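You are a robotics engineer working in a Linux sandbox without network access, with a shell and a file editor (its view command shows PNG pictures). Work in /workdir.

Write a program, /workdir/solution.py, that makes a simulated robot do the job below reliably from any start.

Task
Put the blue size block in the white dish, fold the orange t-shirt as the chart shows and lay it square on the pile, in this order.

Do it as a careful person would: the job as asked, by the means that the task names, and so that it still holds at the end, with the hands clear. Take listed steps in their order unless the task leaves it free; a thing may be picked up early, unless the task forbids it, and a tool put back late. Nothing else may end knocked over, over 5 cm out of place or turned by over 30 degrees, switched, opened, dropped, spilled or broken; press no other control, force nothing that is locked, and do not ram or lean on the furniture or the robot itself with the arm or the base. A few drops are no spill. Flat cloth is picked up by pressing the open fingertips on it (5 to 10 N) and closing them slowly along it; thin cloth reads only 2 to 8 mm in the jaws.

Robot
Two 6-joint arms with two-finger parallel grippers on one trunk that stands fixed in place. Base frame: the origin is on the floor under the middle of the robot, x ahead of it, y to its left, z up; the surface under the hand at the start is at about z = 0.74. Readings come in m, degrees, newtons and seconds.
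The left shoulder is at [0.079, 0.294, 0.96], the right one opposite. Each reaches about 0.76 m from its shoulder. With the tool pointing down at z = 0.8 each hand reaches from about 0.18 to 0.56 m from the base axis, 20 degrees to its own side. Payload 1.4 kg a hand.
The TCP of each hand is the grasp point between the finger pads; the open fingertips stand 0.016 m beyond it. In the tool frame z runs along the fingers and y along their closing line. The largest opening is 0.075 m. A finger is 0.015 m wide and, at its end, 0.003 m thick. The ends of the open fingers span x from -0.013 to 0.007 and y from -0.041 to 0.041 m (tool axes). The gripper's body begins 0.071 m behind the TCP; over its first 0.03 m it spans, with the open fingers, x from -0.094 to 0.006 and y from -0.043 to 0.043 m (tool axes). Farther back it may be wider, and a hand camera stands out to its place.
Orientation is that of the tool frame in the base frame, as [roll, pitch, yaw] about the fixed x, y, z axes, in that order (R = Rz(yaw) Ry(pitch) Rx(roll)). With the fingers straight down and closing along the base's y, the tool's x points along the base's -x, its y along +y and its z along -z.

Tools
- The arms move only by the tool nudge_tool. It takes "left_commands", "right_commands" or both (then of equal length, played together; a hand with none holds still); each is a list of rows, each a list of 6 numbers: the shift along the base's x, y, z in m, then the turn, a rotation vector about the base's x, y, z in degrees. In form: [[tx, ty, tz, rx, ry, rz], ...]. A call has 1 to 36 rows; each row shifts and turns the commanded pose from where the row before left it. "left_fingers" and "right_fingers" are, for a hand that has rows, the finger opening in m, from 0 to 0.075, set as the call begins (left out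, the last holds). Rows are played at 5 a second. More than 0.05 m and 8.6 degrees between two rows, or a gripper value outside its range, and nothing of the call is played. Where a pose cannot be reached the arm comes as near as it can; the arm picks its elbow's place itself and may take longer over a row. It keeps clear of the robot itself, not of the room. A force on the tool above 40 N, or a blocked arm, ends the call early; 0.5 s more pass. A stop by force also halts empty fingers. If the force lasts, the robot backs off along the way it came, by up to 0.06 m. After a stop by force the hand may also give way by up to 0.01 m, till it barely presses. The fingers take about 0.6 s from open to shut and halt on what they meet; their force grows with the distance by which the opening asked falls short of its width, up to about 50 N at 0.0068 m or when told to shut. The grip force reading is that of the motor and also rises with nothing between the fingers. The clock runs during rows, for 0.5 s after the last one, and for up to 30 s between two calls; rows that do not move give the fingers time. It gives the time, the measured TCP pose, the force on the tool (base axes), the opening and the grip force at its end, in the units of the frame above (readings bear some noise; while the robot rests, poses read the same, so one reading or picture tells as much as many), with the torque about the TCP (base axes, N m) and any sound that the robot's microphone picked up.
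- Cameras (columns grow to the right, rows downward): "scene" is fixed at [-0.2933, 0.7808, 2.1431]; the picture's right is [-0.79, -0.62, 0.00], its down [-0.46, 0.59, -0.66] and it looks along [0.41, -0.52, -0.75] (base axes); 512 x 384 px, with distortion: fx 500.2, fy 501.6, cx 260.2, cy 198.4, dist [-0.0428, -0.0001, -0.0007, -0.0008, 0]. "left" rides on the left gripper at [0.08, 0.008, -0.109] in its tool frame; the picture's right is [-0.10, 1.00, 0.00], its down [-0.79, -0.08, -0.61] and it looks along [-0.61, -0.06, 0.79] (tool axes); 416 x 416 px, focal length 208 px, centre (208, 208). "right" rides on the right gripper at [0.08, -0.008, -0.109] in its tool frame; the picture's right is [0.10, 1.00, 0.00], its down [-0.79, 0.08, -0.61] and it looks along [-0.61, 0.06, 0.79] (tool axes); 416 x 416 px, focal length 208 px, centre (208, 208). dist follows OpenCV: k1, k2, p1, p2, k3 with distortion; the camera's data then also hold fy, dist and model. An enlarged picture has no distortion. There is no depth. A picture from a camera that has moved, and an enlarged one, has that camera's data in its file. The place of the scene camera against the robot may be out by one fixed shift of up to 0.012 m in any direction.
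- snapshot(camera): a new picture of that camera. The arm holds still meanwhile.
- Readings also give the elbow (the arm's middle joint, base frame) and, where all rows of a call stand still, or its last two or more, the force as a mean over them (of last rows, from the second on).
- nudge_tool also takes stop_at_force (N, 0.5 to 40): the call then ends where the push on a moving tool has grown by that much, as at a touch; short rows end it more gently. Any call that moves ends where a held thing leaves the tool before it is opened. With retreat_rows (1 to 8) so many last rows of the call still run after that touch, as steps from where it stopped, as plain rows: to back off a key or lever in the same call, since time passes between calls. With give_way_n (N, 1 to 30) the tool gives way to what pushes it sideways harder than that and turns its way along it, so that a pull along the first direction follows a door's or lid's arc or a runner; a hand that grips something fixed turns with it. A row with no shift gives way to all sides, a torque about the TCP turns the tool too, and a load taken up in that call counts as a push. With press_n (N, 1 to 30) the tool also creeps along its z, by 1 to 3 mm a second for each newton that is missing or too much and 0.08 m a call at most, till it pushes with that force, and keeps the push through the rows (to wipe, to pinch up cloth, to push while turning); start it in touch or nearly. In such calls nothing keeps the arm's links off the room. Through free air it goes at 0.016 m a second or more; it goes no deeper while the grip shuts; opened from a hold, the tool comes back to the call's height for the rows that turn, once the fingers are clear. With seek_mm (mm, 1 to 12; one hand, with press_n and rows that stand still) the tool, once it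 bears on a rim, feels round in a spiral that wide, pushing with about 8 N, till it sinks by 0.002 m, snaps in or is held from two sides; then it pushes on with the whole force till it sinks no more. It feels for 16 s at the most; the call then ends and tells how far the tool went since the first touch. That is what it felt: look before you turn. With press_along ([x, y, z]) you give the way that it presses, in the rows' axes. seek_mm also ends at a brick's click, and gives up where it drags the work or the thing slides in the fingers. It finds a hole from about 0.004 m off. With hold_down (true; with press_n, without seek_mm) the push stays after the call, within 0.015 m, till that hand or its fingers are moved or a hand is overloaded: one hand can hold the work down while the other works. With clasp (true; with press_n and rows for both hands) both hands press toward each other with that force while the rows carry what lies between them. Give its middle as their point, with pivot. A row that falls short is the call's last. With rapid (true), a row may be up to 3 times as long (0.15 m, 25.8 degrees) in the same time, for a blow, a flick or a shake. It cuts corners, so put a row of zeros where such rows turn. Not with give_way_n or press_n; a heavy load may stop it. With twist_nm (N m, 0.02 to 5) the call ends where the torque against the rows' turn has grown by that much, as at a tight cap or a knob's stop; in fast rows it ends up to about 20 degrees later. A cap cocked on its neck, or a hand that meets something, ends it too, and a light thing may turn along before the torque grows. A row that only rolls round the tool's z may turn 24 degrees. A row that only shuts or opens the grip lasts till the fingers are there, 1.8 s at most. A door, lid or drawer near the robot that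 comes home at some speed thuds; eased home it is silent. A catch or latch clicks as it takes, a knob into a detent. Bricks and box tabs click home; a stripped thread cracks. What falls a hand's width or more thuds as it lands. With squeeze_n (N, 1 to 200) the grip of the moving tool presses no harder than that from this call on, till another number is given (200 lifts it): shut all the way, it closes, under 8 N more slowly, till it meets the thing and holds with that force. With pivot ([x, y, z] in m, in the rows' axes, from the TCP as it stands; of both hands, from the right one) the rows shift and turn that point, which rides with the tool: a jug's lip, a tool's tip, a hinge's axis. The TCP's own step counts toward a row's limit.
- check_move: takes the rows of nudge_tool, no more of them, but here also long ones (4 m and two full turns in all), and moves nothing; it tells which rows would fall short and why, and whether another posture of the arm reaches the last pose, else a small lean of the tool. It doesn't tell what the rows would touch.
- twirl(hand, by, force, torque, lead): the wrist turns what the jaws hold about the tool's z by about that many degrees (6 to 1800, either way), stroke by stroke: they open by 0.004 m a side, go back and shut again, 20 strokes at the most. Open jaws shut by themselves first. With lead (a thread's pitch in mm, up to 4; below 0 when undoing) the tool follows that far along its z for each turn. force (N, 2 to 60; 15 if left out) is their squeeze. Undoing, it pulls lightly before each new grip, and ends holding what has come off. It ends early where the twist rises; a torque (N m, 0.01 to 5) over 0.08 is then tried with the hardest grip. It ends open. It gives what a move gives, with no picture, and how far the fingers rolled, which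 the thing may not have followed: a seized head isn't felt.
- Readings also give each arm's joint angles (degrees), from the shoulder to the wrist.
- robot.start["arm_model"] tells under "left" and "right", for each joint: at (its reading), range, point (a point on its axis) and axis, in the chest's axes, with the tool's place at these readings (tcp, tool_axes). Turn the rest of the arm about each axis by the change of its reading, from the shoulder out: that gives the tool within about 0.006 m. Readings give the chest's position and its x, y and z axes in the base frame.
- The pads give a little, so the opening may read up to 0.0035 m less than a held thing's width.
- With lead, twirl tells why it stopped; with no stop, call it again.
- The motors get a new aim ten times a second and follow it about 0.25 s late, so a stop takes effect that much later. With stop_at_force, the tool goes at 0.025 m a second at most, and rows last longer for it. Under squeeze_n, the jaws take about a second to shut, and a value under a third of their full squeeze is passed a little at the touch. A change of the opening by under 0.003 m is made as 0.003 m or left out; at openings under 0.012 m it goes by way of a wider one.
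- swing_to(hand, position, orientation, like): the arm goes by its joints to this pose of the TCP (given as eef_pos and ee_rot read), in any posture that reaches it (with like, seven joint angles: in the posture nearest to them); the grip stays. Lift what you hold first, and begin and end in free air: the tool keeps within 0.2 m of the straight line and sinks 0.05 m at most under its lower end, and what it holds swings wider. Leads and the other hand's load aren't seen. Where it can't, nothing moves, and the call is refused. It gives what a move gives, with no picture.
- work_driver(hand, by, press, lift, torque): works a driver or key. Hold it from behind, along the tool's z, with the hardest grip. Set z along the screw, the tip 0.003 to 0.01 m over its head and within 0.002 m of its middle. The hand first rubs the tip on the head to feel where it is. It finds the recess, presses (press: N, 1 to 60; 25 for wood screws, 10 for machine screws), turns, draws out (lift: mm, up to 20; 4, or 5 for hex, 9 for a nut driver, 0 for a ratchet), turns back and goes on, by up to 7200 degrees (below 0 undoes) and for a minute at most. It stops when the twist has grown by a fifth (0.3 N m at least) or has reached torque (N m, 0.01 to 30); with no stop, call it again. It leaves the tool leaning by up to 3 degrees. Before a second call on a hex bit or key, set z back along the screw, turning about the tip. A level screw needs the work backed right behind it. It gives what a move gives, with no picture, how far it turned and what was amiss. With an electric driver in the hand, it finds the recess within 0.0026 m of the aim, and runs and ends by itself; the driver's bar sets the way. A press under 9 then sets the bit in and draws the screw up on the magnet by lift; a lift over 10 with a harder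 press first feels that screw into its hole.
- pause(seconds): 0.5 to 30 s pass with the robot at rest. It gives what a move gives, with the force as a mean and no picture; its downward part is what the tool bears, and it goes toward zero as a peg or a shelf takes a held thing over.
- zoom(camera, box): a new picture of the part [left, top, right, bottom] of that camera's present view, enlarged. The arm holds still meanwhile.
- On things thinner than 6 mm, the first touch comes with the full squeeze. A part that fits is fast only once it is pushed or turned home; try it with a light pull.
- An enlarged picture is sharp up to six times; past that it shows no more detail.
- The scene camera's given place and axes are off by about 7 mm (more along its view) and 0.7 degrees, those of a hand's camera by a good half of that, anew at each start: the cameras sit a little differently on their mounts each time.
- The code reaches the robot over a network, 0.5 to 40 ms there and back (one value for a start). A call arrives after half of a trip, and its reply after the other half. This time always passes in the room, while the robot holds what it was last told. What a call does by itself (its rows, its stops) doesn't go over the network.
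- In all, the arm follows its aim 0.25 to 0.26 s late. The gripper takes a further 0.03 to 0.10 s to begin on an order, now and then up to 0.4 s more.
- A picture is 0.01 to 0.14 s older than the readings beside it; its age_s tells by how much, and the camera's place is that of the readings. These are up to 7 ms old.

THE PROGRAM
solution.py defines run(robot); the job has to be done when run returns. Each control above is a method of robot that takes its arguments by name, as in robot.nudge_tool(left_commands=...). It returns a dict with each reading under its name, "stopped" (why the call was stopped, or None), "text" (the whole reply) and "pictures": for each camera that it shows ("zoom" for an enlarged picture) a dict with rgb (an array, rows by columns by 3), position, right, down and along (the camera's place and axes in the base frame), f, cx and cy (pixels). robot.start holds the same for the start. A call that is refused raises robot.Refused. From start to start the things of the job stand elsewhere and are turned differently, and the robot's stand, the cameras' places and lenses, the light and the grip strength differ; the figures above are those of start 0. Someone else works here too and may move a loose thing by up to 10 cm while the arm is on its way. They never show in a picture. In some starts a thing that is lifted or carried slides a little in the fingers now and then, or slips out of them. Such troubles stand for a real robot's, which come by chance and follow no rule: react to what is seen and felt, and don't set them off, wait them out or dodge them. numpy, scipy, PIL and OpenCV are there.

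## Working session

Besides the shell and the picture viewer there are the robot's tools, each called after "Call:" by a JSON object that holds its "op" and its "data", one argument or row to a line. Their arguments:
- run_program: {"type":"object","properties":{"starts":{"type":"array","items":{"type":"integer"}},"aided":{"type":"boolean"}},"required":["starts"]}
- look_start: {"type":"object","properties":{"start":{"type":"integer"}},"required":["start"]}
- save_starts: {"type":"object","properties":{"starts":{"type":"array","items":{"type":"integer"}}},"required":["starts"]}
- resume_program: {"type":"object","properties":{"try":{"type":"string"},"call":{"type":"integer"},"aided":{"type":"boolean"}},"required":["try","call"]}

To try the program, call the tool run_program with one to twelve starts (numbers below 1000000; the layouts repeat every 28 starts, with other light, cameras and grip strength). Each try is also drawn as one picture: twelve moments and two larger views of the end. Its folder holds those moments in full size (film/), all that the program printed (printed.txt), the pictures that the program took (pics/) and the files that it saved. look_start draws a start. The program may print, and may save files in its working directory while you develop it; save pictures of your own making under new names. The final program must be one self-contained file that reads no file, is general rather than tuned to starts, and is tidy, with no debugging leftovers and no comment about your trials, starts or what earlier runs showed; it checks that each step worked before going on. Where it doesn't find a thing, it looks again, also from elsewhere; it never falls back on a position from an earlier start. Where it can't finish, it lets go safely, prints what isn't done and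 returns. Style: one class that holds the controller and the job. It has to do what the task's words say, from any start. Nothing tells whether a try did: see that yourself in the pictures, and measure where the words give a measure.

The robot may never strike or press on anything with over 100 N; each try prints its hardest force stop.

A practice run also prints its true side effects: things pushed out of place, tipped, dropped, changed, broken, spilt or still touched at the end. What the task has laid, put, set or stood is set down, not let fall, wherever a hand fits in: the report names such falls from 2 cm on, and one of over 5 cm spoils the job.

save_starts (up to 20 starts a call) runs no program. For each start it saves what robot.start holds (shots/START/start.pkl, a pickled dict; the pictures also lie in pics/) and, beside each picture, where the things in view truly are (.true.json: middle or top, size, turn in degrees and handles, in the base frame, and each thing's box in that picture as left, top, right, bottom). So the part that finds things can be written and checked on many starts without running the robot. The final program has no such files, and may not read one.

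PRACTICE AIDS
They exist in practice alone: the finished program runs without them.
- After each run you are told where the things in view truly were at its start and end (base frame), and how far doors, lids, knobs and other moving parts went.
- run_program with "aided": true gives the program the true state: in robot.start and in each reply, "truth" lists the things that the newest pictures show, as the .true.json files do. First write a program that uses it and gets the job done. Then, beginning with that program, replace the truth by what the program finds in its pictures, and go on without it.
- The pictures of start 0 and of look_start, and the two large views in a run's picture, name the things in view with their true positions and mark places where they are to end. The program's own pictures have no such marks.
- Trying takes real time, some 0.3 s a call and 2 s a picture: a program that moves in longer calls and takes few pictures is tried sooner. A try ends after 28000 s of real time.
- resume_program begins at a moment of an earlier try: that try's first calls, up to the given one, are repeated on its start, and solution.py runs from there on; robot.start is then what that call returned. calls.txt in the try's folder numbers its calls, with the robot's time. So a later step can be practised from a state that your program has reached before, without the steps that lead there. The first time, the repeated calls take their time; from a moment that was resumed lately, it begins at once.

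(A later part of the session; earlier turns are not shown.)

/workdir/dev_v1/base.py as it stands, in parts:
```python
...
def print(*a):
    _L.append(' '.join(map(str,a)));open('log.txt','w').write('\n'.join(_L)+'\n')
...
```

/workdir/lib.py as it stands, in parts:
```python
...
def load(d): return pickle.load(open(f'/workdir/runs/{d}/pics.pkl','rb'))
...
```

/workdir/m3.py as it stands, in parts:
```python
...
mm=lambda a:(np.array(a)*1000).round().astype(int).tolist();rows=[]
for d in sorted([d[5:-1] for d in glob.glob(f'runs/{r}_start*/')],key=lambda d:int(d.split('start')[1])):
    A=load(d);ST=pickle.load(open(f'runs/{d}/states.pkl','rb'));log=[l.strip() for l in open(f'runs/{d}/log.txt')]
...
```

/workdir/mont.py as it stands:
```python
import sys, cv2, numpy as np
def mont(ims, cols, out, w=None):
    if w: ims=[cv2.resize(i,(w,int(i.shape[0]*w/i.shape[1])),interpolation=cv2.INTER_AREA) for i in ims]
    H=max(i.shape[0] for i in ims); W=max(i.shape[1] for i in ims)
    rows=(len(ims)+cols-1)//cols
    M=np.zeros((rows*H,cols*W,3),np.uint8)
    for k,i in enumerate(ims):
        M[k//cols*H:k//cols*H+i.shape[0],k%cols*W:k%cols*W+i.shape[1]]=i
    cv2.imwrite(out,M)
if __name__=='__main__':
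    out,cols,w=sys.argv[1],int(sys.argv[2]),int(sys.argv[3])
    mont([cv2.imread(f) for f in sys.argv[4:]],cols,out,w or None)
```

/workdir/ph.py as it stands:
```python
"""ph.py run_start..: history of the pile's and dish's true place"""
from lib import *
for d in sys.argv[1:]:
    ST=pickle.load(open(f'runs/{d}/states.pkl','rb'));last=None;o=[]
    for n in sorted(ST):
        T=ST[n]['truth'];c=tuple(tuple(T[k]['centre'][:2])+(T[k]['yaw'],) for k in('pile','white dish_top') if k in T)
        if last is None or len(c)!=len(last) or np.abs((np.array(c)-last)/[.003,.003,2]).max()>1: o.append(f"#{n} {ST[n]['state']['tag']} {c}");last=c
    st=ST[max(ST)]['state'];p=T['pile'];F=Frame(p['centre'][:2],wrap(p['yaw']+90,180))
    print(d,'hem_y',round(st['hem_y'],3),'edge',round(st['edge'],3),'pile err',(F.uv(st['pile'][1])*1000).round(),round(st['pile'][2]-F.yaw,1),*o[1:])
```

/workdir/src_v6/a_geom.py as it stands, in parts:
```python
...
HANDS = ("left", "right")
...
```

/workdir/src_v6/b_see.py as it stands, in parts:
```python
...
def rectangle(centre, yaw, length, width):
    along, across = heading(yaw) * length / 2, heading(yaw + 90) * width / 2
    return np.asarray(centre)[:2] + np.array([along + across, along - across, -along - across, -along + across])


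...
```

```bash
cd /workdir && sed -i "s/'white dish_top'/'white dish'/" ph.py && python3 ph.py $(cd runs; ls -d 033_start* 031_start*) | cut -c1-700; cat dev/dev.py
```

```text
031_start11 hem_y 0.021 edge 0.172 pile err [-1.  0.] -0.6 #8 survey ((0.378, -0.193, -59.0), (0.608, -0.232, -96.0))
031_start12 hem_y 0.0 edge 0.156 pile err [ 1. -2.] 0.2
031_start13 hem_y 0.008 edge 0.16 pile err [ 2. -2.] -1.7
031_start14 hem_y 0.011 edge 0.17 pile err [ 0. -6.] -0.5
031_start15 hem_y 0.0 edge 0.172 pile err [-0. -3.] -2.8
031_start16 hem_y 0.002 edge 0.172 pile err [-4. -3.] -0.5
031_start17 hem_y 0.0 edge 0.178 pile err [ 2. -5.] -0.6
031_start19 hem_y 0.0 edge 0.222 pile err [ 1. -4.] -0.6
031_start29 hem_y 0.051 edge 0.156 pile err [-3. -6.] 0.7
031_start31 hem_y 0.081 edge 0.172 pile err [ 1. -5.] -1.7
031_start35 hem_y 0.0 edge 0.224 pile err [ 2. -1.] 0.1
031_start60 hem_y 0.0 edge 0.158 pile err [ 3. -5.] 0.8
033_start30 hem_y 0.006 edge 0.27 pile err [ 1. -5.] -0.6
033_start33 hem_y 0.023 edge 0.158 pile err [ 1. -2.] -1.1
033_start34 hem_y 0.05 edge 0.224 pile err [3. 0.] -0.2
033_start36 hem_y 0.019 edge 0.172 pile err [ 1. -3.] -1.3 #118 one ((0.348, -0.222, -100.0), (0.606, -0.11, -91.0)) #119 one ((0.348, -0.222, -100.0), (0.593, -0.091, -89.0)) #120 one ((0.348, -0.222, -100.0), (0.595, -0.096, -89.0)) #127 one ((0.348, -0.222, -100.0), (0.602, -0.096, -90.0)) #128 one ((0.348, -0.222, -100.0), (0.617, -0.077, -74.0)) #139 one ((0.348, -0.222, -100.0), (0.617, -0.068, -62.0)) #140 one ((0.348, -0.222, -100.0), (0.51, -0.045, -62.0)) #141  ((0.348, -0.222, -100.0), (0.492, -0.05, -62.0)) #152 strip ((0.348, -0.222, -100.0), (0.499, -0.055, -62.0)) #153 strip ((0.348, -0.222, -100.0), (0.502, -0.037, -63.0)) #154 strip ((0.348, -0.222, -100.0), (0.499, -0.055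, 
033_start37 hem_y 0.0 edge 0.222 pile err [ 3. -3.] 0.3
033_start38 hem_y 0.0 edge 0.174 pile err [ 1. -1.] -0.3
033_start41 hem_y 0.01 edge 0.158 pile err [ 0. -3.] -0.2
033_start42 hem_y 0.008 edge 0.172 pile err [ 4. -5.] -0.6
033_start45 hem_y 0.0 edge 0.172 pile err [-0. -2.] -0.8
033_start56 hem_y 0.132 edge 0.158 pile err [ 1. -2.] -2.3 #122 wipe ((0.318, -0.068, -94.0), (0.57, -0.211, -86.0))
033_start63 hem_y 0.0 edge 0.224 pile err [ 0. -5.] -0.0
033_start74 hem_y 0.132 edge 0.272 pile err [ 1. -8.] -2.3 #7 survey ((0.459, -0.064, -106.0), (0.7, -0.203, -91.0)) #92 wipe ((0.462, -0.071, -104.0), (0.7, -0.203, -91.0)) #119 wipe ((0.465, -0.081, -103.0), (0.7, -0.203, -91.0))

# ======================================================== development only
import pickle, time, base64
STATES=b''
np.set_printoptions(precision=3,suppress=True,linewidth=220)
class Spy:
    def __init__(s,robot): s.r=robot; s.start=robot.start; s.Refused=robot.Refused; s.n=0; s.truth={}; s.take(robot.start)
    def take(s,r):
        for t in r.get('truth') or []:
            if t['name']=='folded orange t-shirt':
                s.truth['pile' if t['centre'][2]>0.76 else 'pile0']=t
            else: s.truth[t['name']+('_top' if 'top' in t else '')]=t
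    def __getattr__(s,k):
        f=getattr(s.r,k)
        def g(**kw):
            s.n+=1; r=f(**kw); s.take(r); return r
        return g
class Dev(ShirtFolder):
    def __init__(s,robot):
        s.lines=[]; s.pics=[]; s.t0=time.time(); s.tag=''
        s.states={}
        super().__init__(Spy(robot))
        s.resumed=False
        for st in (pickle.loads(base64.b64decode(STATES)) if STATES else []):
            if robot.start['time']>0 and np.linalg.norm(st['pos']-np.r_[robot.start['left_eef_pos'],robot.start['right_eef_pos']])<0.006 and abs(st['time']-robot.start['time'])<3:
                s.__dict__.update({k:Frame(*v[1:]) if isinstance(v,tuple) and isinstance(v[0],str) else v for k,v in st['state'].items()});s.robot.truth={**st['truth'],**s.robot.truth};s.robot.n=st['n'];s.resumed=True
                if 'give' not in st['state']: s.shifts={h:s.home_shift(h,s.errors[h]) for h in HANDS};s.aim={h:s.true_pose(h) for h in HANDS}
        assert s.resumed or robot.start['time']==0
    def mark(s):
        s.states[s.robot.n]=pickle.loads(pickle.dumps(dict(state=s.state(),truth=s.robot.truth,n=s.robot.n,time=s.reading['time'],pos=np.r_[s.reading['left_eef_pos'],s.reading['right_eef_pos']])))
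    def say(s,*a):
        s.lines.append(' '.join(map(str,a))); open('log.txt','w').write('\n'.join(s.lines)+'\n')
    def move(s,*legs,**kw):
        r=super().move(*legs,**kw)
        s.say(f"#{s.robot.n} t{s.reading['time']:.1f} rt{time.time()-s.t0:.0f} {s.tag}",*[f"| {h[0]} {s.true_pose(h)[0]} e{((s.read_pose(h)[0]-s.commanded[h][0])*1000).round().astype(int)} gap{s.gap(h)*1000:.1f} {s.angles(h)}" for h in HANDS],r or '',*[l for l in s.reading['text'].split('\n') if not any(k in l for k in ('mean force','_eef','_ee_','_wrist','_finger_','_grip_','_joint','_elbow','chest','time:','joints allow','stops so','truth'))][:3])
        s.mark()
        return r
    def angles(s,h):
        R=s.true_pose(h)[1];y=R[:,1];yaw=bearing(y)-90
        return f" y{wrap(yaw):.0f} l{np.degrees(np.arctan2(R[:2,2]@heading(yaw),-R[2,2])):.0f} t{np.degrees(np.arcsin(y[2])):.0f}"+(f" OFF{off*1000:.0f}" if (off:=np.linalg.norm(s.commanded[h][0]+TIP*s.commanded[h][1][:,2]-forward_kinematics(h,inverse_kinematics(h,s.aim[h][0]-TIP*R[:,2]-s.shifts[h],R)[0]-s.errors[h][:6])[0]-TIP*s.commanded[h][1][:,2]))>0.004 else '')
    def snap(s,hand):
        p=super().snap(hand); s.keep(p); return p
    def keep(s,p):
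        q={k:v for k,v in p.items() if k!='given'}
        if 'given' in p: q['given']={k:v for k,v in p['given'].items() if k!='rgb'}
        q.update(tag=s.tag,call=s.robot.n,truth=dict(s.robot.truth),errors=dict(s.errors)); s.pics.append(q); s.mark()
    def scene(s):
        s.keep(dict(s.robot.snapshot(camera='scene')['pictures']['scene'],hand='scene'))
        if 'orange t-shirt' in s.robot.truth: s.say('   ',s.tag,'truth',s.corners().round(3).tolist(),s.robot.truth['orange t-shirt'].get('lies_open'))
    def corners(s):
        t=s.robot.truth['orange t-shirt']; return np.array(t['own_corners']+[t['neck']])
    def save(s): pickle.dump(s.pics,open('pics.pkl','wb')); pickle.dump(s.states,open('states.pkl','wb'))
    def state(s): return {k:(('Frame',v.origin,v.yaw,v.height) if isinstance(v,Frame) else v) for k,v in s.__dict__.items() if k not in("robot","reading","lines","pics","t0","states","resumed","pictures","cloth")}
def run(robot):
    d=Exp(robot)
    try: d.go()
    except Exception:
        import traceback; d.say(traceback.format_exc()); print(traceback.format_exc().strip().split('\n')[-1][:150])
    finally: d.save()
```

```bash
cd /workdir; grep -n -E "^#1(0[0-9]|1[0-9]|2[0-9]) |TIPS|LANDS|PINCH (one|flat)|truth" runs/033_start36/log.txt | sed -n 4,50p | cut -c1-230; echo; grep -E "^#(11[89]|12[0-3]) " runs/033_start56/log.txt | cut -c1-230; echo; grep -E "^#(89|9[0-2]|11[6-9]) " runs/033_start74/log.txt | cut -c1-230; cat t10.py
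```

```text
75:#101 t167.2 rt1054 flat | l [0.378 0.335 1.031] e[5 0 1] gap75.0  y1 l12 t-2 | r [ 0.249 -0.281  0.985] e[-1 -1  0] gap75.0  y30 l-0 t0 
76:    flat truth [[0.643, -0.045, 0.749], [0.33, -0.024, 0.744], [0.231, 0.321, 0.747], [0.653, 0.337, 0.772], [0.489, 0.427, 0.742]] 0.91 0.772
78:#103 t172.2 rt1063 flat | l [0.244 0.312 0.742] e[ 5 -1  9] gap43.7  y-89 l0 t-0 | r [ 0.332 -0.032  0.742] e[-1  0 10] gap44.0  y89 l0 t-0 
79:#104 t173.8 rt1080 flat | l [0.252 0.313 0.742] e[13  0  7] gap3.0  y-89 l-0 t1 | r [ 0.334 -0.031  0.743] e[1 1 8] gap4.5  y89 l0 t-1 
80:PINCH flat [0.044 0.007] l 3.0 y-89 l-0 t1 F8 r 4.5 y89 l0 t-1 F3
81:TIPS flat [ 0.479 -0.045] 89.2 [-0.159 -0.003] [-0.26   0.355]
82:#105 t176.1 rt1099 flat | l [0.2   0.389 0.753] e[ 5 -4  0] gap3.0  y-89 l-3 t-47 | r [0.281 0.04  0.759] e[-2 -2  5] gap4.5  y89 l0 t-0 
83:LANDS [-0.039  0.011] [0.01  0.347]
84:#106 t179.5 rt1131 flat | l [0.449 0.363 0.757] e[ 2 -3  3] gap3.0  y-91 l-4 t-25 | r [0.371 0.035 0.759] e[-4  0  5] gap4.5  y89 l-0 t0 
85:#107 t181.3 rt1145 flat | l [0.452 0.363 0.848] e[ 5 -4  4] gap30.0  y-93 l-6 t-17 | r [0.399 0.033 0.843] e[-2  0 -1] gap30.5  y89 l-0 t0 
86:#108 t186.3 rt1158 wipe | l [0.445 0.258 0.742] e[ 4 -2 10] gap20.0  y-5 l1 t-1 | r [0.502 0.093 0.746] e[-2  3 14] gap20.5  y41 l27 t0 
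87:#109 t188.4 rt1173 wipe | l [0.445 0.257 0.742] e[ 5 -3 21] gap20.0  y-6 l1 t-1 | r [0.499 0.09  0.749] e[-4  0  5] gap20.5  y41 l26 t0 
88:#110 t191.4 rt1195 wipe | l [0.445 0.257 0.742] e[ 5 -2 21] gap20.0  y-6 l1 t-1 | r [ 0.595 -0.024  0.776] e[-5 -2 -4] gap20.5  y41 l27 t0 
89:#111 t192.8 rt1205 wipe | l [0.442 0.257 0.81 ] e[ 2 -3  0] gap20.0  y-6 l0 t-1 | r [ 0.599 -0.024  0.87 ] e[-1 -2  0] gap20.5  y40 l31 t-1 
90:#112 t195.5 rt1207 one | l [0.275 0.207 1.032] e[ 4 -2  2] gap75.0  y0 l10 t-5 | r [ 0.248 -0.281  0.989] e[-2 -1  4] gap75.0  y30 l0 t1 
91:#114 t197.3 rt1210 one | l [0.456 0.257 1.033] e[-4 -1  3] gap75.0  y1 l17 t-3 | r [ 0.248 -0.281  0.989] e[-2 -1  4] gap75.0  y30 l0 t0 
92:#116 t198.9 rt1212 one | l [0.362 0.398 1.031] e[1 0 1] gap75.0  y0 l11 t2 | r [ 0.248 -0.281  0.989] e[-2 -1  4] gap75.0  y30 l0 t0 
93:    one truth [[0.574, -0.034, 0.747], [0.396, 0.034, 0.752], [0.48, 0.36, 0.764], [0.607, 0.347, 0.772], [0.453, 0.454, 0.742]] 0.68 0.773
95:#118 t203.3 rt1226 one | l [0.659 0.343 0.744] e[ 2 -1 11] gap54.0  y5 l30 t-1 | r [ 0.579 -0.018  0.764] e[12  4 32] gap54.0  y29 l28 t0 
96:#119 t204.8 rt1251 one | l [0.662 0.343 0.745] e[ 5 -1  7] gap2.2  y5 l30 t-1 | r [ 0.576 -0.023  0.766] e[ 9  0 10] gap0.0  y28 l27 t-0 
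97:PINCH one [0.054 0.007] l 2.2 y5 l30 t-1 F3 r 0.0 y28 l27 t-0 F1
98:#120 t206.5 rt1269 one | l [0.659 0.339 0.831] e[ 1 -5  3] gap54.5  y4 l32 t-1 | r [ 0.565 -0.024  0.847] e[-1 -1  0] gap53.5  y28 l25 t0 
99:#121 t209.3 rt1272 one | l [0.275 0.171 1.033] e[2 1 3] gap75.0  y1 l9 t-5 | r [ 0.25  -0.278  0.989] e[-1  1  4] gap74.5  y30 l0 t0 
100:#123 t211.1 rt1274 one | l [0.462 0.216 1.033] e[-1 -3  3] gap75.0  y1 l18 t-4 | r [ 0.25  -0.278  0.989] e[-1  1  4] gap74.5  y30 l0 t0 
101:#125 t212.7 rt1277 one | l [0.367 0.357 1.028] e[ 4 -2 -1] gap75.0  y1 l11 t1 | r [ 0.25  -0.278  0.989] e[-1  1  4] gap74.5  y30 l0 t0 
102:    one truth [[0.575, -0.032, 0.748], [0.396, 0.035, 0.752], [0.48, 0.36, 0.764], [0.616, 0.361, 0.762], [0.454, 0.453, 0.742]] 0.68 0.773
104:#127 t217.0 rt1288 one | l [0.657 0.338 0.744] e[ 3 -2 11] gap57.0  y4 l29 t-1 | r [ 0.581 -0.02   0.765] e[12  4 33] gap56.5  y28 l29 t0 
105:#128 t218.5 rt1302 one | l [0.659 0.343 0.744] e[4 3 6] gap2.5  y5 l29 t-0 | r [ 0.569 -0.026  0.766] e[ 0 -1  8] gap0.0  y28 l26 t0 
106:PINCH one [0.057 0.007] l 2.5 y5 l29 t-0 F2 r 0.0 y28 l26 t0 F5
107:#129 t220.3 rt1325 one | l [0.659 0.339 0.828] e[ 4 -1  1] gap57.0  y4 l32 t-1 | r [ 0.564 -0.03   0.847] e[-4 -4  0] gap57.0  y28 l25 t0 
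113:    one truth [[0.575, -0.024, 0.754], [0.396, 0.035, 0.752], [0.48, 0.36, 0.764], [0.617, 0.359, 0.762], [0.455, 0.452, 0.742]] 0.68 0.773
117:PINCH one [0.06  0.007] l 2.7 y4 l30 t-1 F4 r 4.0 y28 l26 t1 F2
118:TIPS one [ 0.409 -0.018] 84.9 [ 0.17  -0.001] [0.224 0.385]
119:LANDS [0.048 0.024] [0.072 0.378]
127:    strip truth [[0.429, 0.003, 0.775], [0.397, 0.033, 0.752], [0.483, 0.357, 0.755], [0.474, 0.367, 0.77], [0.457, 0.45, 0.742]] 0.51 0.783
157:    collar truth [[0.386, -0.058, 0.965], [0.365, -0.074, 0.963], [0.448, 0.136, 0.754], [0.44, 0.147, 0.769], [0.428, 0.231, 0.742]] 0.38
158:COLLAR [0.261 0.27 ] truth 0.259
165:    pile truth [[0.427, 0.219, 0.744], [0.397, 0.205, 0.754], [0.447, 0.141, 0.747], [0.434, 0.155, 0.756], [0.428, 0.235, 0.742]] 0.28
170:    packet truth [[0.427, 0.219, 0.744], [0.397, 0.205, 0.754], [0.447, 0.141, 0.747], [0.434, 0.155, 0.756], [0.428, 0.235, 0.742]] 0.28 0.783
191:    done truth [[0.424, -0.194, 0.803], [0.409, -0.31, 0.788], [0.397, -0.233, 0.793], [0.388, -0.197, 0.805], [0.465, -0.265, 0.781]] 0.31
198:    end truth [[0.424, -0.194, 0.803], [0.409, -0.31, 0.788], [0.397, -0.233, 0.793], [0.388, -0.197, 0.805], [0.465, -0.265, 0.781]] 0.31 0.821

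#118 t200.3 rt1459 flat | l [0.436 0.476 0.756] e[-1  4  3] gap3.0  y-81 l-23 t-30 | r [0.37  0.144 0.76 ] e[-1  1  5] gap3.2  y87 l11 t-5 
#119 t206.7 rt1504 flat | l [0.434 0.475 0.845] e[-2  3  1] gap30.0  y-86 l-23 t-26 | r [0.396 0.141 0.845] e[1 1 1] gap30.2  y87 l16 t-9 
#120 t212.2 rt1518 wipe | l [0.43  0.377 0.74 ] e[0 4 8] gap20.0  y11 l0 t0 | r [0.492 0.209 0.749] e[ 2  6 16] gap20.3  y43 l42 t-0 
#121 t214.7 rt1535 wipe | l [0.43  0.376 0.739] e[ 0  4 21] gap20.0  y11 l0 t0 | r [0.489 0.204 0.751] e[-1  3  5] gap20.3  y43 l40 t-1 
#122 t218.5 rt1567 wipe | l [0.43  0.376 0.739] e[ 0  3 21] gap20.0  y11 l0 t0 | r [0.581 0.09  0.77 ] e[ -4  -1 -10] gap20.3  y43 l39 t-0 
#123 t220.1 rt1580 wipe | l [0.428 0.375 0.807] e[-2  2 -2] gap20.0  y11 l-0 t0 | r [0.584 0.093 0.869] e[ 0  1 -1] gap20.3  y43 l42 t-1 

#90 t160.6 rt864 wipe | l [0.504 0.381 0.742] e[2 2 9] gap20.1  y10 l0 t-0 | r [0.524 0.204 0.751] e[ 4  5 17] gap20.5  y40 l47 t2 
#91 t163.0 rt894 wipe | l [0.504 0.381 0.741] e[ 2  2 21] gap20.1  y10 l0 t-0 | r [0.519 0.198 0.751] e[0 0 4] gap20.5  y41 l46 t-1 
#92 t166.6 rt953 wipe | l [0.504 0.382 0.741] e[ 2  2 22] gap20.1  y10 l0 t-0 | r [0.558 0.091 0.775] e[-1 -1 -4] gap19.5  y41 l45 t-2 
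#116 t204.9 rt1148 flat | l [0.435 0.466 0.842] e[ 4  1 -1] gap29.5  y-95 l-14 t-24 | r [0.393 0.147 0.842] e[-2  1 -3] gap29.8  y85 l19 t-6 
#117 t211.2 rt1163 wipe | l [0.433 0.375 0.741] e[2 1 8] gap19.5  y11 l0 t-0 | r [0.494 0.209 0.753] e[ 3  6 20] gap19.8  y41 l46 t-10 
#118 t213.6 rt1185 wipe | l [0.432 0.374 0.741] e[ 2  1 21] gap19.5  y11 l0 t-0 | r [0.491 0.204 0.755] e[1 1 5] gap19.8  y41 l44 t-10 
#119 t217.7 rt1220 wipe | l [0.433 0.373 0.741] e[ 2  1 21] gap19.5  y11 l0 t-0 | r [0.58  0.092 0.774] e[-4  0 -6] gap19.8  y42 l43 t-10 
"""t10.py out step cols run:tags ... base-frame views about hem_y"""
from lib import *
out,step,cols=sys.argv[1],float(sys.argv[2]),int(sys.argv[3]);ims=[]
def groups(P):
    G=[]
    for p in P:
        if G and p['call']-G[-1][-1]['call']<=3 and len(G[-1])<3: G[-1].append(p)
        else: G.append([p])
    return G
for a in sys.argv[4:]:
    d,tags,*k=a.split(':');k=int(k[0]) if k else 0;A=load(d);ST=pickle.load(open(f'runs/{d}/states.pkl','rb'))
    for tag in tags.split(','):
        G=groups([p for p in A if p['tag']==tag and p['hand'] in HANDS])
        if len(G)<=k or not G: continue
        P=G[k];st=ST[min(n for n in ST if n>=P[-1]['call'])]['state'];y=st['hem_y']
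        x=eval(os.environ.get('X','(0.17,0.78)'));g=Grid(x,(y-0.08,y+0.53),step);im=mosaic(P,g,0.005)
        t=P[-1]['truth'].get('orange t-shirt')
        if t:
            for n,q in zip(['H1','H2','S2','S1','N'],t['own_corners']+[t['neck']]): dot(im,g,q,name=n)
        label(im,d[4:]+' '+tag);ims.append(im)
mont(ims,cols,out)
```

```bash
cd /workdir && ls runs/033_start56 runs/033_start56/pics | head -30; ls runs/033_start56/pics | wc -l; sed -n 70,256p src/a_geom.py; grep -E "^#(7[0-9]|8[0-9]|9[0-9]) |truth|PINCH" runs/033_start36/log.txt | sed -n 1,45p | cut -c1-200
```

```text
runs/033_start56:
calls.txt
film
film.png
log.txt
pics
pics.pkl
printed.txt
solution.py
states.pkl

runs/033_start56/pics:
000_left.json
000_left.png
000_right.json
000_right.png
000_scene.json
000_scene.png
002_left.json
002_left.png
003_right.json
003_right.png
005_left.json
005_left.png
006_right.json
006_right.png
008_left.json
008_left.png
009_right.json
009_right.png
138


def turn(vector):
    return Rotation.from_rotvec(vector).as_matrix()


def leaning(toward, degrees):
    """The turn that swings downward fingers out toward a bearing."""
    x, y = heading(toward)
    return turn(np.multiply.outer(np.radians(degrees), [y, -x, 0.0]))


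def pointing(yaw, lean=0.0, toward=None):
    """Fingers down, closing across the bearing yaw, then leaned (toward yaw, unless told)."""
    return leaning(yaw if toward is None else toward, lean) @ turn(np.radians(yaw) * UP) @ DOWN


def shoulder(hand):
    return np.array([0.06, 0.3 * SIDE[hand], 0.96])


def outward(hand, place):
    """The bearing from an arm's shoulder to a place."""
    return bearing(np.asarray(place)[:2] - shoulder(hand)[:2])


def links(hand, q):
    """The origins and axes of tool, outer wrist, inner wrist, forearm and upper arm, for one posture or a stack."""
    side = SIDE[hand]
    q = np.moveaxis(np.asarray(q)[..., None], -2, 0)
    out = np.cos(q[0]) * [1, 0, 0] - side * np.sin(q[0]) * [0, 1, 0]
    across = np.cos(q[0]) * [0, 1, 0] + side * np.sin(q[0]) * [1, 0, 0]

    def link(angle):
        return out * np.sin(angle) + UP * np.cos(angle)

    forearm, pitch = q[1] + q[2] - ELBOW_BEND, q[1] + q[2] + q[3]
    swing, roll = side * (q[4] - np.pi / 2), -side * q[5]
    z = link(pitch) * np.cos(swing) + across * np.sin(swing)
    x0, y0 = link(pitch + np.pi / 2), across * np.cos(swing) - link(pitch) * np.sin(swing)
    x, y = x0 * np.cos(roll) + y0 * np.sin(roll), y0 * np.cos(roll) - x0 * np.sin(roll)
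    elbow = shoulder(hand) + SHOULDER_OUT * out + UPPER_ARM * link(q[1])
    inner = elbow + FOREARM * link(forearm)
    outer = inner + WRIST * link(pitch)
    axes = [(x, y, z), (x0, y0, z)] + [(link(angle + np.pi / 2), across, link(angle)) for angle in (pitch, forearm, q[1])]
    return (np.stack([outer + HAND * z + HAND_OFFSET * x, outer, inner, inner, elbow], axis=-2),
            np.stack([np.stack(three, axis=-1) for three in axes], axis=-3))


def forward_kinematics(hand, q):
    origins, axes = links(hand, q)
    return origins[0], axes[0]


def ball_centres(hand, q):
    origins, axes = links(hand, q)
    link = BALLS[:, 0].astype(int)
    offsets = BALLS[:, 1:4] * [1, SIDE[hand], 1] / 1000
    return origins[..., link, :] + np.einsum("...kij,kj->...ki", axes[..., link, :, :], offsets)


def box_distance(points, centre, yaw, half):
    c, s = heading(yaw)
    beyond = np.abs((points - centre) @ [[c, -s, 0], [s, c, 0], [0, 0, 1]]) - half
    return np.linalg.norm(np.maximum(beyond, 0), axis=-1) + np.minimum(beyond.max(-1), 0)


def inverse_kinematics(hand, place, axes):
    """Joint angles for a stack of tool poses, and how far the wrist is from the bounds of its reach."""
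    side, x, z = SIDE[hand], axes[..., 0], axes[..., 2]
    wrist = place - HAND * z - HAND_OFFSET * x - shoulder(hand)
    azimuth = np.arctan2(wrist[..., 1], wrist[..., 0])
    c, s = np.cos(azimuth), np.sin(azimuth)
    pitch = np.arctan2(z[..., 0] * c + z[..., 1] * s, z[..., 2]) % (2 * np.pi)
    radius = np.hypot(wrist[..., 0], wrist[..., 1])
    out, up = radius - SHOULDER_OUT - WRIST * np.sin(pitch), wrist[..., 2] - WRIST * np.cos(pitch)
    span = np.hypot(out, up)
    elbow = np.arccos(np.clip((span ** 2 - UPPER_ARM ** 2 - FOREARM ** 2) / (2 * UPPER_ARM * FOREARM), -1, 1))
    lift = np.arctan2(out, up) - np.arctan2(FOREARM * np.sin(elbow), UPPER_ARM + FOREARM * np.cos(elbow))
    x0 = np.stack([np.cos(pitch) * c, np.cos(pitch) * s, -np.sin(pitch)], axis=-1)
    roll = np.arctan2(-(x0 * axes[..., 1]).sum(-1), (x0 * x).sum(-1))
    swing = np.arcsin(np.clip(z[..., 1] * c - z[..., 0] * s, -1, 1))
    q = np.stack([-side * azimuth, lift, elbow + ELBOW_BEND, pitch - lift - elbow - ELBOW_BEND,
                  np.pi / 2 + side * swing, -side * roll], axis=-1)
    return q, np.stack([UPPER_ARM + FOREARM - span, span - 0.09, radius - 0.06], axis=-1)


# ---------------------------------------------------------------- the cameras

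def camera_axes(picture):
    return np.array([picture["right"], picture["down"], picture["along"]], float)


def project(picture, points):
    """Where points of the base frame show in a hand camera's picture."""
    seen = (np.asarray(points, float) - picture["position"]) @ camera_axes(picture).T
    depth = np.maximum(seen[..., 2:], 1e-3)
    return picture["f"] * seen[..., :2] / depth + [picture["cx"] - 0.5, picture["cy"] - 0.5]


def sight_lines(picture, pixels):
    """The directions, in the camera's own axes, in which it sees these pixels."""
    flat = (np.asarray(pixels, float) - [picture["cx"] - 0.5, picture["cy"] - 0.5]) / picture["f"]
    return unit(np.concatenate([flat, np.ones_like(flat[..., :1])], axis=-1))


def unproject(picture, pixels, height):
    """The places (x, y), this high over the table, that show at these pixels."""
    rays = sight_lines(picture, pixels) @ camera_axes(picture)
    origin = np.asarray(picture["position"], float)
    return (origin + rays * (TABLE + height - origin[2]) / np.minimum(rays[..., 2:], -1e-3))[..., :2]


def free_view(picture):
    """The part of a hand camera's picture that is hidden neither by its gripper nor by the other arm."""
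    mask = np.ones((416, 416), np.uint8)
    cv2.fillPoly(mask, [GRIPPER_OUTLINE.astype(np.int32)], 0)
    mask = mask[:, ::SIDE[picture["hand"]]].copy()
    for centre, radius in zip(picture.get("other_arm", []), RADII + 0.008):
        depth = (centre - picture["position"]) @ picture["along"]
        if depth > 1.5 * radius:
            spread = picture["f"] * radius * np.linalg.norm(centre - picture["position"]) / depth ** 2
            cv2.circle(mask, project(picture, centre).astype(int).tolist(), int(spread), 0, -1)
    return mask


class Grid:
    """A plan of part of the table: rows run toward the robot, columns toward its right."""

    def __init__(self, x, y, step):
        self.corner, self.step = np.array([x[1], y[1]]), step
        self.shape = (round((x[1] - x[0]) / step), round((y[1] - y[0]) / step))
        self.places = self.corner - step * np.moveaxis(np.indices(self.shape), 0, -1)

    def place(self, pixels):
        return self.corner - self.step * np.asarray(pixels, float)[..., ::-1]

    def pixel(self, places):
        return ((self.corner - np.asarray(places, float)[..., :2]) / self.step)[..., ::-1]

    def warp(self, picture, image, height):
        """An image in the picture's own pixels, as it lies on a level plane this high over the table."""
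        points = np.concatenate([self.places, np.full(self.shape + (1,), TABLE + height)], axis=-1)
        return cv2.remap(image, project(picture, points).astype(np.float32), None, cv2.INTER_LINEAR)

    def fill(self, outline):
        mask = np.zeros(self.shape, np.uint8)
        cv2.fillPoly(mask, [np.round(self.pixel(outline) * 16).astype(np.int32)], 1, shift=4)
        return mask > 0

    def read(self, image, places):
        pixels = self.pixel(places)
        return ndimage.map_coordinates(image, [pixels[..., 1], pixels[..., 0]], order=1, mode="nearest")

    def outline(self, mask):
        contours = cv2.findContours(mask.astype(np.uint8), cv2.RETR_EXTERNAL, cv2.CHAIN_APPROX_NONE)[0]
        return self.place(max(contours, key=cv2.contourArea)[:, 0])


def landmarks(picture):
    """Distinct spots of a picture, described as seen from above: pixels, rough places, descriptors."""
    grid = Grid((0.1, 1.05), (-0.5, 0.8), 0.0016)
    grey = np.log(grid.warp(picture, picture["rgb"], 0.01).astype(np.float32).mean(2) + 12)
    grey = np.clip((grey - cv2.blur(grey, (61, 61))) * 130 + 128, 0, 255).astype(np.uint8)
    free = cv2.erode(grid.warp(picture, free_view(picture), 0.01), np.ones((13, 13), np.uint8))
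    sift = cv2.SIFT_create(1200, contrastThreshold=0.02)
    spots = list({spot.pt: spot for spot in sift.detect(grey, free)}.values())
    if len(spots) < 3:
        return np.zeros((0, 2)), np.zeros((0, 2)), np.zeros((0, 128))
    for spot in spots:
        spot.angle = 0
    spots, looks = sift.compute(grey, spots)
    places = grid.place([spot.pt for spot in spots])
    pixels = project(picture, np.c_[places, np.full(len(places), TABLE + 0.01)])
    return pixels, places, np.sqrt(looks / (looks.sum(1, keepdims=True) + 1e-9))


def pair_landmarks(first, second):
    """The indices of the landmarks that two pictures have in common."""
    if min(len(first[0]), len(second[0])) < 3:
        return np.zeros(0, int), np.zeros(0, int)
    alike = first[2] @ second[2].T
    alike[np.linalg.norm(first[1][:, None] - second[1][None], axis=2) > 0.2] = 0
    best = alike.argmax(1)
    runner_up, winner = np.sqrt(2 - 2 * np.minimum(np.sort(alike, 1)[:, -2:], 1)).T
    sure = (winner < 0.75 * runner_up) & (winner < 0.45) & (alike.argmax(0)[best] == np.arange(len(best)))
    return np.nonzero(sure)[0], best[sure]
PINCH shake [0.035 0.007] l 2.5 y-44 l0 t0 F2
PINCH shake [0.048 0.007] r 4.5 y83 l6 t-0 F13
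    laid truth [[0.323, 0.376, 0.758], [0.353, 0.093, 0.769], [0.234, 0.348, 0.741], [0.671, 0.459, 0.773], [0.471, 0.493, 0.743]] 0.56 0.786
#70 t118.1 rt758 H1 | l [0.344 0.368 0.744] e[ 2 -2  4] gap26.5  y-41 l0 t-1 | r [0.338 0.077 0.766] e[-3  4  6] gap4.0  y50 l1 t1 
#71 t120.0 rt779 H1 | l [0.344 0.368 0.744] e[ 3 -2  4] gap2.5  y-41 l0 t-1 | r [0.338 0.077 0.766] e[-3  4  6] gap4.0  y50 l1 t1 
PINCH H1 [0.026 0.003] l 2.5 y-41 l0 t-1 F2
#72 t125.0 rt839 H1 | l [0.594 0.039 0.756] e[-2 -1  2] gap2.5  y-42 l28 t3 | r [0.319 0.033 0.755] e[4 0 0] gap4.0  y49 l9 t5 
#73 t127.1 rt873 H1 | l [0.598 0.007 0.875] e[ 4 -3  1] gap39.5  y-42 l37 t4 | r [ 0.312 -0.     0.872] e[-1 -3 -3] gap40.0  y50 l16 t1 
#74 t130.4 rt888 smooth | l [0.29  0.191 1.032] e[ 6 -2  2] gap74.5  y0 l10 t-5 | r [ 0.249 -0.279  0.986] e[-1  1  1] gap75.0  y30 l-0 t0 
#75 t131.5 rt889 smooth | l [0.288 0.191 1.032] e[ 4 -1  2] gap74.5  y1 l10 t-5 | r [ 0.249 -0.279  0.986] e[-1  1  1] gap75.0  y30 l-0 t0 
#77 t133.3 rt891 smooth | l [0.473 0.241 1.033] e[-1 -2  2] gap74.5  y1 l18 t-3 | r [ 0.249 -0.279  0.986] e[-1  1  1] gap75.0  y30 l-0 t0 
#79 t134.9 rt894 smooth | l [0.377 0.383 1.034] e[ 3 -1  4] gap74.5  y1 l12 t2 | r [ 0.249 -0.279  0.986] e[-1  1  1] gap75.0  y30 l-0 t0 
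#80 t136.0 rt895 smooth | l [0.377 0.382 1.034] e[ 3 -1  4] gap74.5  y0 l12 t2 | r [ 0.249 -0.279  0.986] e[-1  1  1] gap75.0  y30 l-0 t0 
    smooth truth [[0.589, 0.012, 0.792], [0.343, 0.044, 0.762], [0.23, 0.33, 0.745], [0.654, 0.35, 0.772], [0.487, 0.435, 0.742]] 0.83 0.792
#82 t141.0 rt919 wipe | l [0.454 0.247 0.742] e[ 3 -1  9] gap19.5  y-7 l1 t-1 | r [0.489 0.07  0.746] e[ 1  0 12] gap20.5  y41 l18 t0 
#83 t143.3 rt943 wipe | l [0.454 0.247 0.741] e[ 4 -2 22] gap19.5  y-7 l1 t-1 | r [0.486 0.069 0.746] e[-1 -1  3] gap20.5  y41 l17 t0 
#84 t145.8 rt971 wipe | l [0.454 0.247 0.741] e[ 4 -2 22] gap19.5  y-7 l1 t-1 | r [ 0.537 -0.023  0.777] e[-6 -1 -3] gap20.5  y41 l16 t0 
#85 t148.5 rt997 wipe | l [0.454 0.247 0.741] e[ 4 -1 22] gap19.5  y-7 l1 t-1 | r [0.397 0.057 0.744] e[-1  2 12] gap20.5  y47 l15 t0 
#86 t150.0 rt1010 wipe | l [0.454 0.247 0.741] e[ 4 -1 22] gap19.5  y-7 l1 t-1 | r [0.397 0.056 0.747] e[-1  0  6] gap20.5  y47 l15 t0 
#87 t152.6 rt1030 wipe | l [0.454 0.247 0.741] e[ 4 -2 22] gap19.5  y-7 l1 t-1 | r [ 0.3   -0.025  0.78 ] e[-3 -4  0] gap20.5  y47 l14 t0 
#88 t153.8 rt1039 wipe | l [0.453 0.247 0.813] e[ 2 -1  3] gap19.5  y-7 l1 t-1 | r [ 0.299 -0.023  0.871] e[-4 -2  0] gap20.5  y47 l15 t0 
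#89 t156.0 rt1041 smooth | l [0.297 0.167 1.031] e[ 5 -2  0] gap75.0  y1 l9 t-5 | r [ 0.248 -0.281  0.985] e[-2 -1  0] gap75.0  y30 l-0 t0 
#90 t157.1 rt1042 smooth | l [0.296 0.168 1.031] e[ 4 -1  0] gap75.0  y1 l9 t-5 | r [ 0.248 -0.281  0.985] e[-2 -1  0] gap75.0  y30 l-0 t0 
#92 t158.9 rt1044 smooth | l [0.481 0.218 1.033] e[-1 -2  3] gap75.0  y1 l19 t-5 | r [ 0.248 -0.281  0.985] e[-2 -1  0] gap75.0  y30 l-0 t0 
#94 t160.5 rt1046 smooth | l [0.387 0.355 1.032] e[ 5 -4  2] gap75.0  y1 l12 t1 | r [ 0.248 -0.281  0.985] e[-1 -1  0] gap75.0  y30 l-0 t0 
#95 t161.6 rt1047 smooth | l [0.386 0.356 1.032] e[ 5 -4  1] gap75.0  y1 l12 t1 | r [ 0.248 -0.281  0.985] e[-1 -1  0] gap75.0  y30 l-0 t0 
    smooth truth [[0.643, -0.045, 0.749], [0.33, -0.024, 0.744], [0.231, 0.321, 0.747], [0.653, 0.337, 0.772], [0.489, 0.427, 0.742]] 0.91 0.772
#97 t163.7 rt1050 flat | l [0.286 0.141 1.033] e[ 3 -3  3] gap75.0  y1 l8 t-6 | r [ 0.249 -0.281  0.985] e[-1 -1  0] gap75.0  y30 l-0 t0 
#99 t165.5 rt1052 flat | l [0.472 0.191 1.033] e[-1 -3  3] gap75.0  y0 l19 t-3 | r [ 0.249 -0.281  0.985] e[-1 -1  0] gap75.0  y30 l-0 t0 
    flat truth [[0.643, -0.045, 0.749], [0.33, -0.024, 0.744], [0.231, 0.321, 0.747], [0.653, 0.337, 0.772], [0.489, 0.427, 0.742]] 0.91 0.772
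PINCH flat [0.044 0.007] l 3.0 y-89 l-0 t1 F8 r 4.5 y89 l0 t-1 F3
    one truth [[0.574, -0.034, 0.747], [0.396, 0.034, 0.752], [0.48, 0.36, 0.764], [0.607, 0.347, 0.772], [0.453, 0.454, 0.742]] 0.68 0.773
PINCH one [0.054 0.007] l 2.2 y5 l30 t-1 F3 r 0.0 y28 l27 t-0 F1
    one truth [[0.575, -0.032, 0.748], [0.396, 0.035, 0.752], [0.48, 0.36, 0.764], [0.616, 0.361, 0.762], [0.454, 0.453, 0.742]] 0.68 0.773
PINCH one [0.057 0.007] l 2.5 y5 l29 t-0 F2 r 0.0 y28 l26 t0 F5
    one truth [[0.575, -0.024, 0.754], [0.396, 0.035, 0.752], [0.48, 0.36, 0.764], [0.617, 0.359, 0.762], [0.455, 0.452, 0.742]] 0.68 0.773
PINCH one [0.06  0.007] l 2.7 y4 l30 t-1 F4 r 4.0 y28 l26 t1 F2
    strip truth [[0.429, 0.003, 0.775], [0.397, 0.033, 0.752], [0.483, 0.357, 0.755], [0.474, 0.367, 0.77], [0.457, 0.45, 0.742]] 0.51 0.783
PINCH strip [0.048 0.009] l 0.0 y-11 l13 t1 F1
PINCH strip [0.051 0.009] l 0.0 y-11 l14 t1 F4
PINCH strip [0.054 0.009] l 0.0 y-10 l13 t2 F2
PINCH strip [0.057 0.009] l 3.2 y-11 l10 t3 F14
PINCH strip [0.048 0.009] r 3.5 y-4 l16 t6 F3
    collar truth [[0.386, -0.058, 0.965], [0.365, -0.074, 0.963], [0.448, 0.136, 0.754], [0.44, 0.147, 0.769], [0.428, 0.231, 0.742]] 0.38
COLLAR [0.261 0.27 ] truth 0.259
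```

```bash
cd /workdir && cat > lay.py <<'E'
from lib import *
for n in range(20):
    T={}
    for f in glob.glob(f'shots/{n}/pics/*.true.json')+glob.glob(f'shots/{n}/*.true.json'):
        J=json.load(open(f));J=J if isinstance(J,list) else J.get('things',J)
        for t in J:
            if 'centre' in t and not(t['name'].startswith('folded') and t['centre'][2]<0.76): T[t['name']]=t
    def ext(t):
        if 'corners' in t: return np.array(t['corners'])[:,:2]
        return rectangle(t['centre'],t['yaw'],*t['size'][:2])
    o=[]
    for k,t in T.items():
        if k in('blue size block','orange t-shirt'):continue
        e=ext(t);o.append(f"{k.split()[0][:3]}{k.split()[-1][:4]} x{e[:,0].min():.2f}-{e[:,0].max():.2f} y{e[:,1].min():.2f}..{e[:,1].max():.3f}")
    print(n,*sorted(o),sep=' | ')
E
python3 lay.py
```

```text
0 | folchar x0.64-0.84 y-0.30..0.122 | folt-sh x0.18-0.45 y-0.17..0.071 | whidish x0.52-0.62 y-0.27..-0.148
1 | folt-sh x0.17-0.47 y-0.29..-0.011 | whidish x0.51-0.59 y-0.24..-0.120
2 | folt-sh x0.32-0.59 y-0.30..-0.054 | whidish x0.64-0.74 y-0.25..-0.118
3 | folt-sh x0.21-0.50 y-0.24..0.026 | whidish x0.53-0.64 y-0.23..-0.093
4 | folchar x0.63-0.84 y-0.44..-0.006 | folt-sh x0.18-0.47 y-0.39..-0.121 | whidish x0.52-0.60 y-0.28..-0.161
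5 | folt-sh x0.18-0.44 y-0.27..-0.038 | whidish x0.49-0.59 y-0.23..-0.102
6 | folt-sh x0.26-0.52 y-0.23..-0.009
7 | folt-sh x0.26-0.51 y-0.30..-0.088
8 | folt-sh x0.21-0.49 y-0.35..-0.095 | whidish x0.55-0.64 y-0.17..-0.054
9 | folt-sh x0.27-0.52 y-0.35..-0.127 | whidish x0.57-0.68 y-0.28..-0.145
10 | folt-sh x0.23-0.51 y-0.36..-0.093 | whidish x0.56-0.64 y-0.25..-0.126
11 | folt-sh x0.22-0.54 y-0.35..-0.038
12 | folchar x0.61-0.84 y-0.33..0.107 | folt-sh x0.18-0.44 y-0.29..-0.064 | whidish x0.49-0.58 y-0.30..-0.178
13 | folt-sh x0.17-0.45 y-0.30..-0.049 | whidish x0.48-0.61 y-0.39..-0.249
14 | folt-sh x0.21-0.49 y-0.31..-0.046 | whidish x0.55-0.65 y-0.21..-0.071
15 | folt-sh x0.23-0.52 y-0.35..-0.082 | whidish x0.56-0.64 y-0.34..-0.220
16 | folt-sh x0.23-0.50 y-0.31..-0.061 | whidish x0.54-0.63 y-0.22..-0.091
17 | folt-sh x0.22-0.51 y-0.37..-0.092 | whidish x0.55-0.64 y-0.31..-0.184
18 | folt-sh x0.31-0.61 y-0.20..0.073
19 | folt-sh x0.26-0.55 y-0.36..-0.100 | whidish x0.58-0.69 y-0.29..-0.156
```

```bash
cd /workdir && cat > hy.py <<'E'
from lib import *
for d in sorted(sum((glob.glob(f'runs/{r}_start*') for r in sys.argv[1:]),[])):
    A=load(d[5:]);ST=pickle.load(open(d+'/states.pkl','rb'));st=ST[max(ST)]['state'];y=st['hem_y'];o=[]
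    for tag in('smooth','flat','one','strip'):
        P=[p for p in A if p['tag']==tag and p['hand'] in HANDS]
        if not P: continue
        t=P[0]['truth']['orange t-shirt'];c=np.array(t['own_corners']+[t['neck']]);o.append(f"{tag} H1 {c[0,0]:.2f} {(c[0,1]-y)*1000:4.0f} H2 {(c[1,1]-y)*1000:4.0f} N {c[4,0]:.2f} {(c[4,1]-y-.473)*1000:4.0f}")
    print(d[5:].replace('start',''),f"{y:.3f}",*o,sep=' | ')
E
python3 hy.py 031 033
```

```text
031_11 | 0.021 | smooth H1 0.61   16 H2   14 N 0.46   -1 | flat H1 0.64    9 H2  -14 N 0.46   -5 | one H1 0.59  -19 H2   -9 N 0.45  -17 | strip H1 0.47   -8 H2  -20 N 0.45  -33
031_12 | 0.000 | smooth H1 0.56    0 H2   16 N 0.52  -26 | flat H1 0.54   -2 H2  -13 N 0.51  -34 | one H1 0.60  -38 H2  -16 N 0.45  -36 | strip H1 0.47   -9 H2  -16 N 0.45  -37
031_13 | 0.008 | smooth H1 0.59  -28 H2   24 N 0.48  -32 | flat H1 0.62  -45 H2  -36 N 0.48  -39 | one H1 0.59  -43 H2  -13 N 0.45  -37 | strip H1 0.47  -23 H2  -15 N 0.45  -37
031_14 | 0.011 | smooth H1 0.58    8 H2   -5 N 0.50  -14 | flat H1 0.59    4 H2   -8 N 0.49  -19 | one H1 0.60  -31 H2  -15 N 0.45  -27 | strip H1 0.48   -5 H2  -13 N 0.45  -26
031_15 | 0.000 | smooth H1 0.61  -28 H2   28 N 0.50  -29 | flat H1 0.62  -40 H2  -20 N 0.50  -36 | one H1 0.60  -34 H2  -13 N 0.45  -36 | strip H1 0.46  -12 H2  -22 N 0.45  -44
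031_16 | 0.002 | smooth H1 0.58   36 H2  -10 N 0.51  -27 | flat H1 0.57   22 H2  -31 N 0.51  -36 | one H1 0.59  -46 H2  -19 N 0.45  -41 | strip H1 0.46  -23 H2  -34 N 0.46  -51
031_17 | 0.000 | smooth H1 0.63  -32 H2   27 N 0.47  -41 | flat H1 0.63  -41 H2  -38 N 0.47  -50 | one H1 0.61  -47 H2  -10 N 0.45  -43 | strip H1 0.49  -27 H2  -21 N 0.45  -55
031_19 | 0.000 | smooth H1 0.60    1 H2   -2 N 0.53  -17 | flat H1 0.60   -7 H2   -8 N 0.53  -23 | one H1 0.60  -17 H2  -13 N 0.45  -23 | strip H1 0.48   -5 H2  -15 N 0.45  -26
031_29 | 0.051 | smooth H1 0.59  -37 H2   -5 N 0.49  -24 | flat H1 0.59  -45 H2  -10 N 0.49  -35 | one H1 0.59  -44 H2  -20 N 0.44  -37 | strip H1 0.46  -24 H2  -35 N 0.45  -53
031_31 | 0.081 | smooth H1 0.60  -10 H2   -0 N 0.51  -19 | flat H1 0.63  -28 H2  -11 N 0.51  -22 | one H1 0.59  -24 H2  -17 N 0.44  -26 | strip H1 0.46   -7 H2  -20 N 0.44  -29
031_35 | 0.000 | smooth H1 0.58    8 H2   24 N 0.48 -198
031_60 | 0.000 | smooth H1 0.55   -3 H2   29 N 0.46  -51 | flat H1 0.60  -53 H2  -29 N 0.46  -60 | one H1 0.58  -56 H2   -1 N 0.46  -49 | strip H1 0.47  -37 H2  -12 N 0.47  -60
033_30 | 0.006 | smooth H1 0.62   -5 H2   11 N 0.56  -15 | flat H1 0.64  -16 H2   -5 N 0.55  -22 | one H1 0.59  -19 H2   -1 N 0.45  -13 | strip H1 0.47    8 H2   -7 N 0.46  -19
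033_33 | 0.023 | smooth H1 0.59  -25 H2   -4 N 0.51  -22 | flat H1 0.61  -32 H2  -10 N 0.50  -27 | one H1 0.58  -22 H2    3 N 0.45  -17 | strip H1 0.47    5 H2  -12 N 0.45  -29
033_34 | 0.050 | smooth H1 0.60   -1 H2   17 N 0.51  -17 | flat H1 0.62  -29 H2  -10 N 0.52  -25 | one H1 0.57  -22 H2   16 N 0.45  -15 | strip H1 0.44    3 H2   15 N 0.46  -19
033_36 | 0.019 | smooth H1 0.59   -7 H2   25 N 0.49  -56 | flat H1 0.64  -64 H2  -43 N 0.49  -64 | one H1 0.57  -53 H2   15 N 0.45  -37 | strip H1 0.43  -16 H2   14 N 0.46  -41
033_37 | 0.000 | smooth H1 0.60   17 H2   -4 N 0.53  -15 | flat H1 0.59   16 H2  -14 N 0.53  -22 | one H1 0.59   -8 H2    0 N 0.44   -9 | strip H1 0.45    6 H2  -11 N 0.45  -18
033_38 | 0.000 | smooth H1 0.58   -5 H2   -2 N 0.51  -24 | flat H1 0.63  -40 H2   -5 N 0.51  -31 | one H1 0.59  -26 H2   11 N 0.45  -21 | strip H1 0.48   -3 H2    3 N 0.46  -23
033_41 | 0.010 | smooth H1 0.60  -29 H2    6 N 0.50  -26 | flat H1 0.60  -39 H2  -12 N 0.50  -34 | one H1 0.59  -41 H2    2 N 0.46  -33 | strip H1 0.47  -19 H2  -12 N 0.46  -44
033_42 | 0.008 | smooth H1 0.58   -4 H2   11 N 0.47  -26 | flat H1 0.61  -25 H2  -30 N 0.47  -37 | one H1 0.59  -37 H2   -4 N 0.46  -27 | strip H1 0.44   -7 H2  -17 N 0.47  -40
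033_45 | 0.000 | smooth H1 0.57   11 H2   -3 N 0.52  -35 | flat H1 0.56    7 H2  -23 N 0.52  -44 | one H1 0.60  -33 H2    3 N 0.45  -32 | strip H1 0.46  -26 H2   -9 N 0.46  -40
033_56 | 0.132 | smooth H1 0.56   12 H2   -6 N 0.50  -25 | flat H1 0.56    9 H2  -15 N 0.50  -26 | one H1 0.59  -25 H2   -4 N 0.45  -21 | strip H1 0.45   -3 H2  -10 N 0.45  -27
033_63 | 0.000 | smooth H1 0.60    3 H2    9 N 0.53  -23 | flat H1 0.60   -1 H2  -16 N 0.53  -26 | one H1 0.60  -19 H2    5 N 0.45  -17 | strip H1 0.47   -1 H2   -2 N 0.46  -25
033_74 | 0.132 | smooth H1 0.64  -33 H2   -1 N 0.56  -31 | flat H1 0.67  -38 H2  -20 N 0.56  -31 | one H1 0.60  -14 H2    4 N 0.44  -11 | strip H1 0.47   15 H2    4 N 0.46  -15
```

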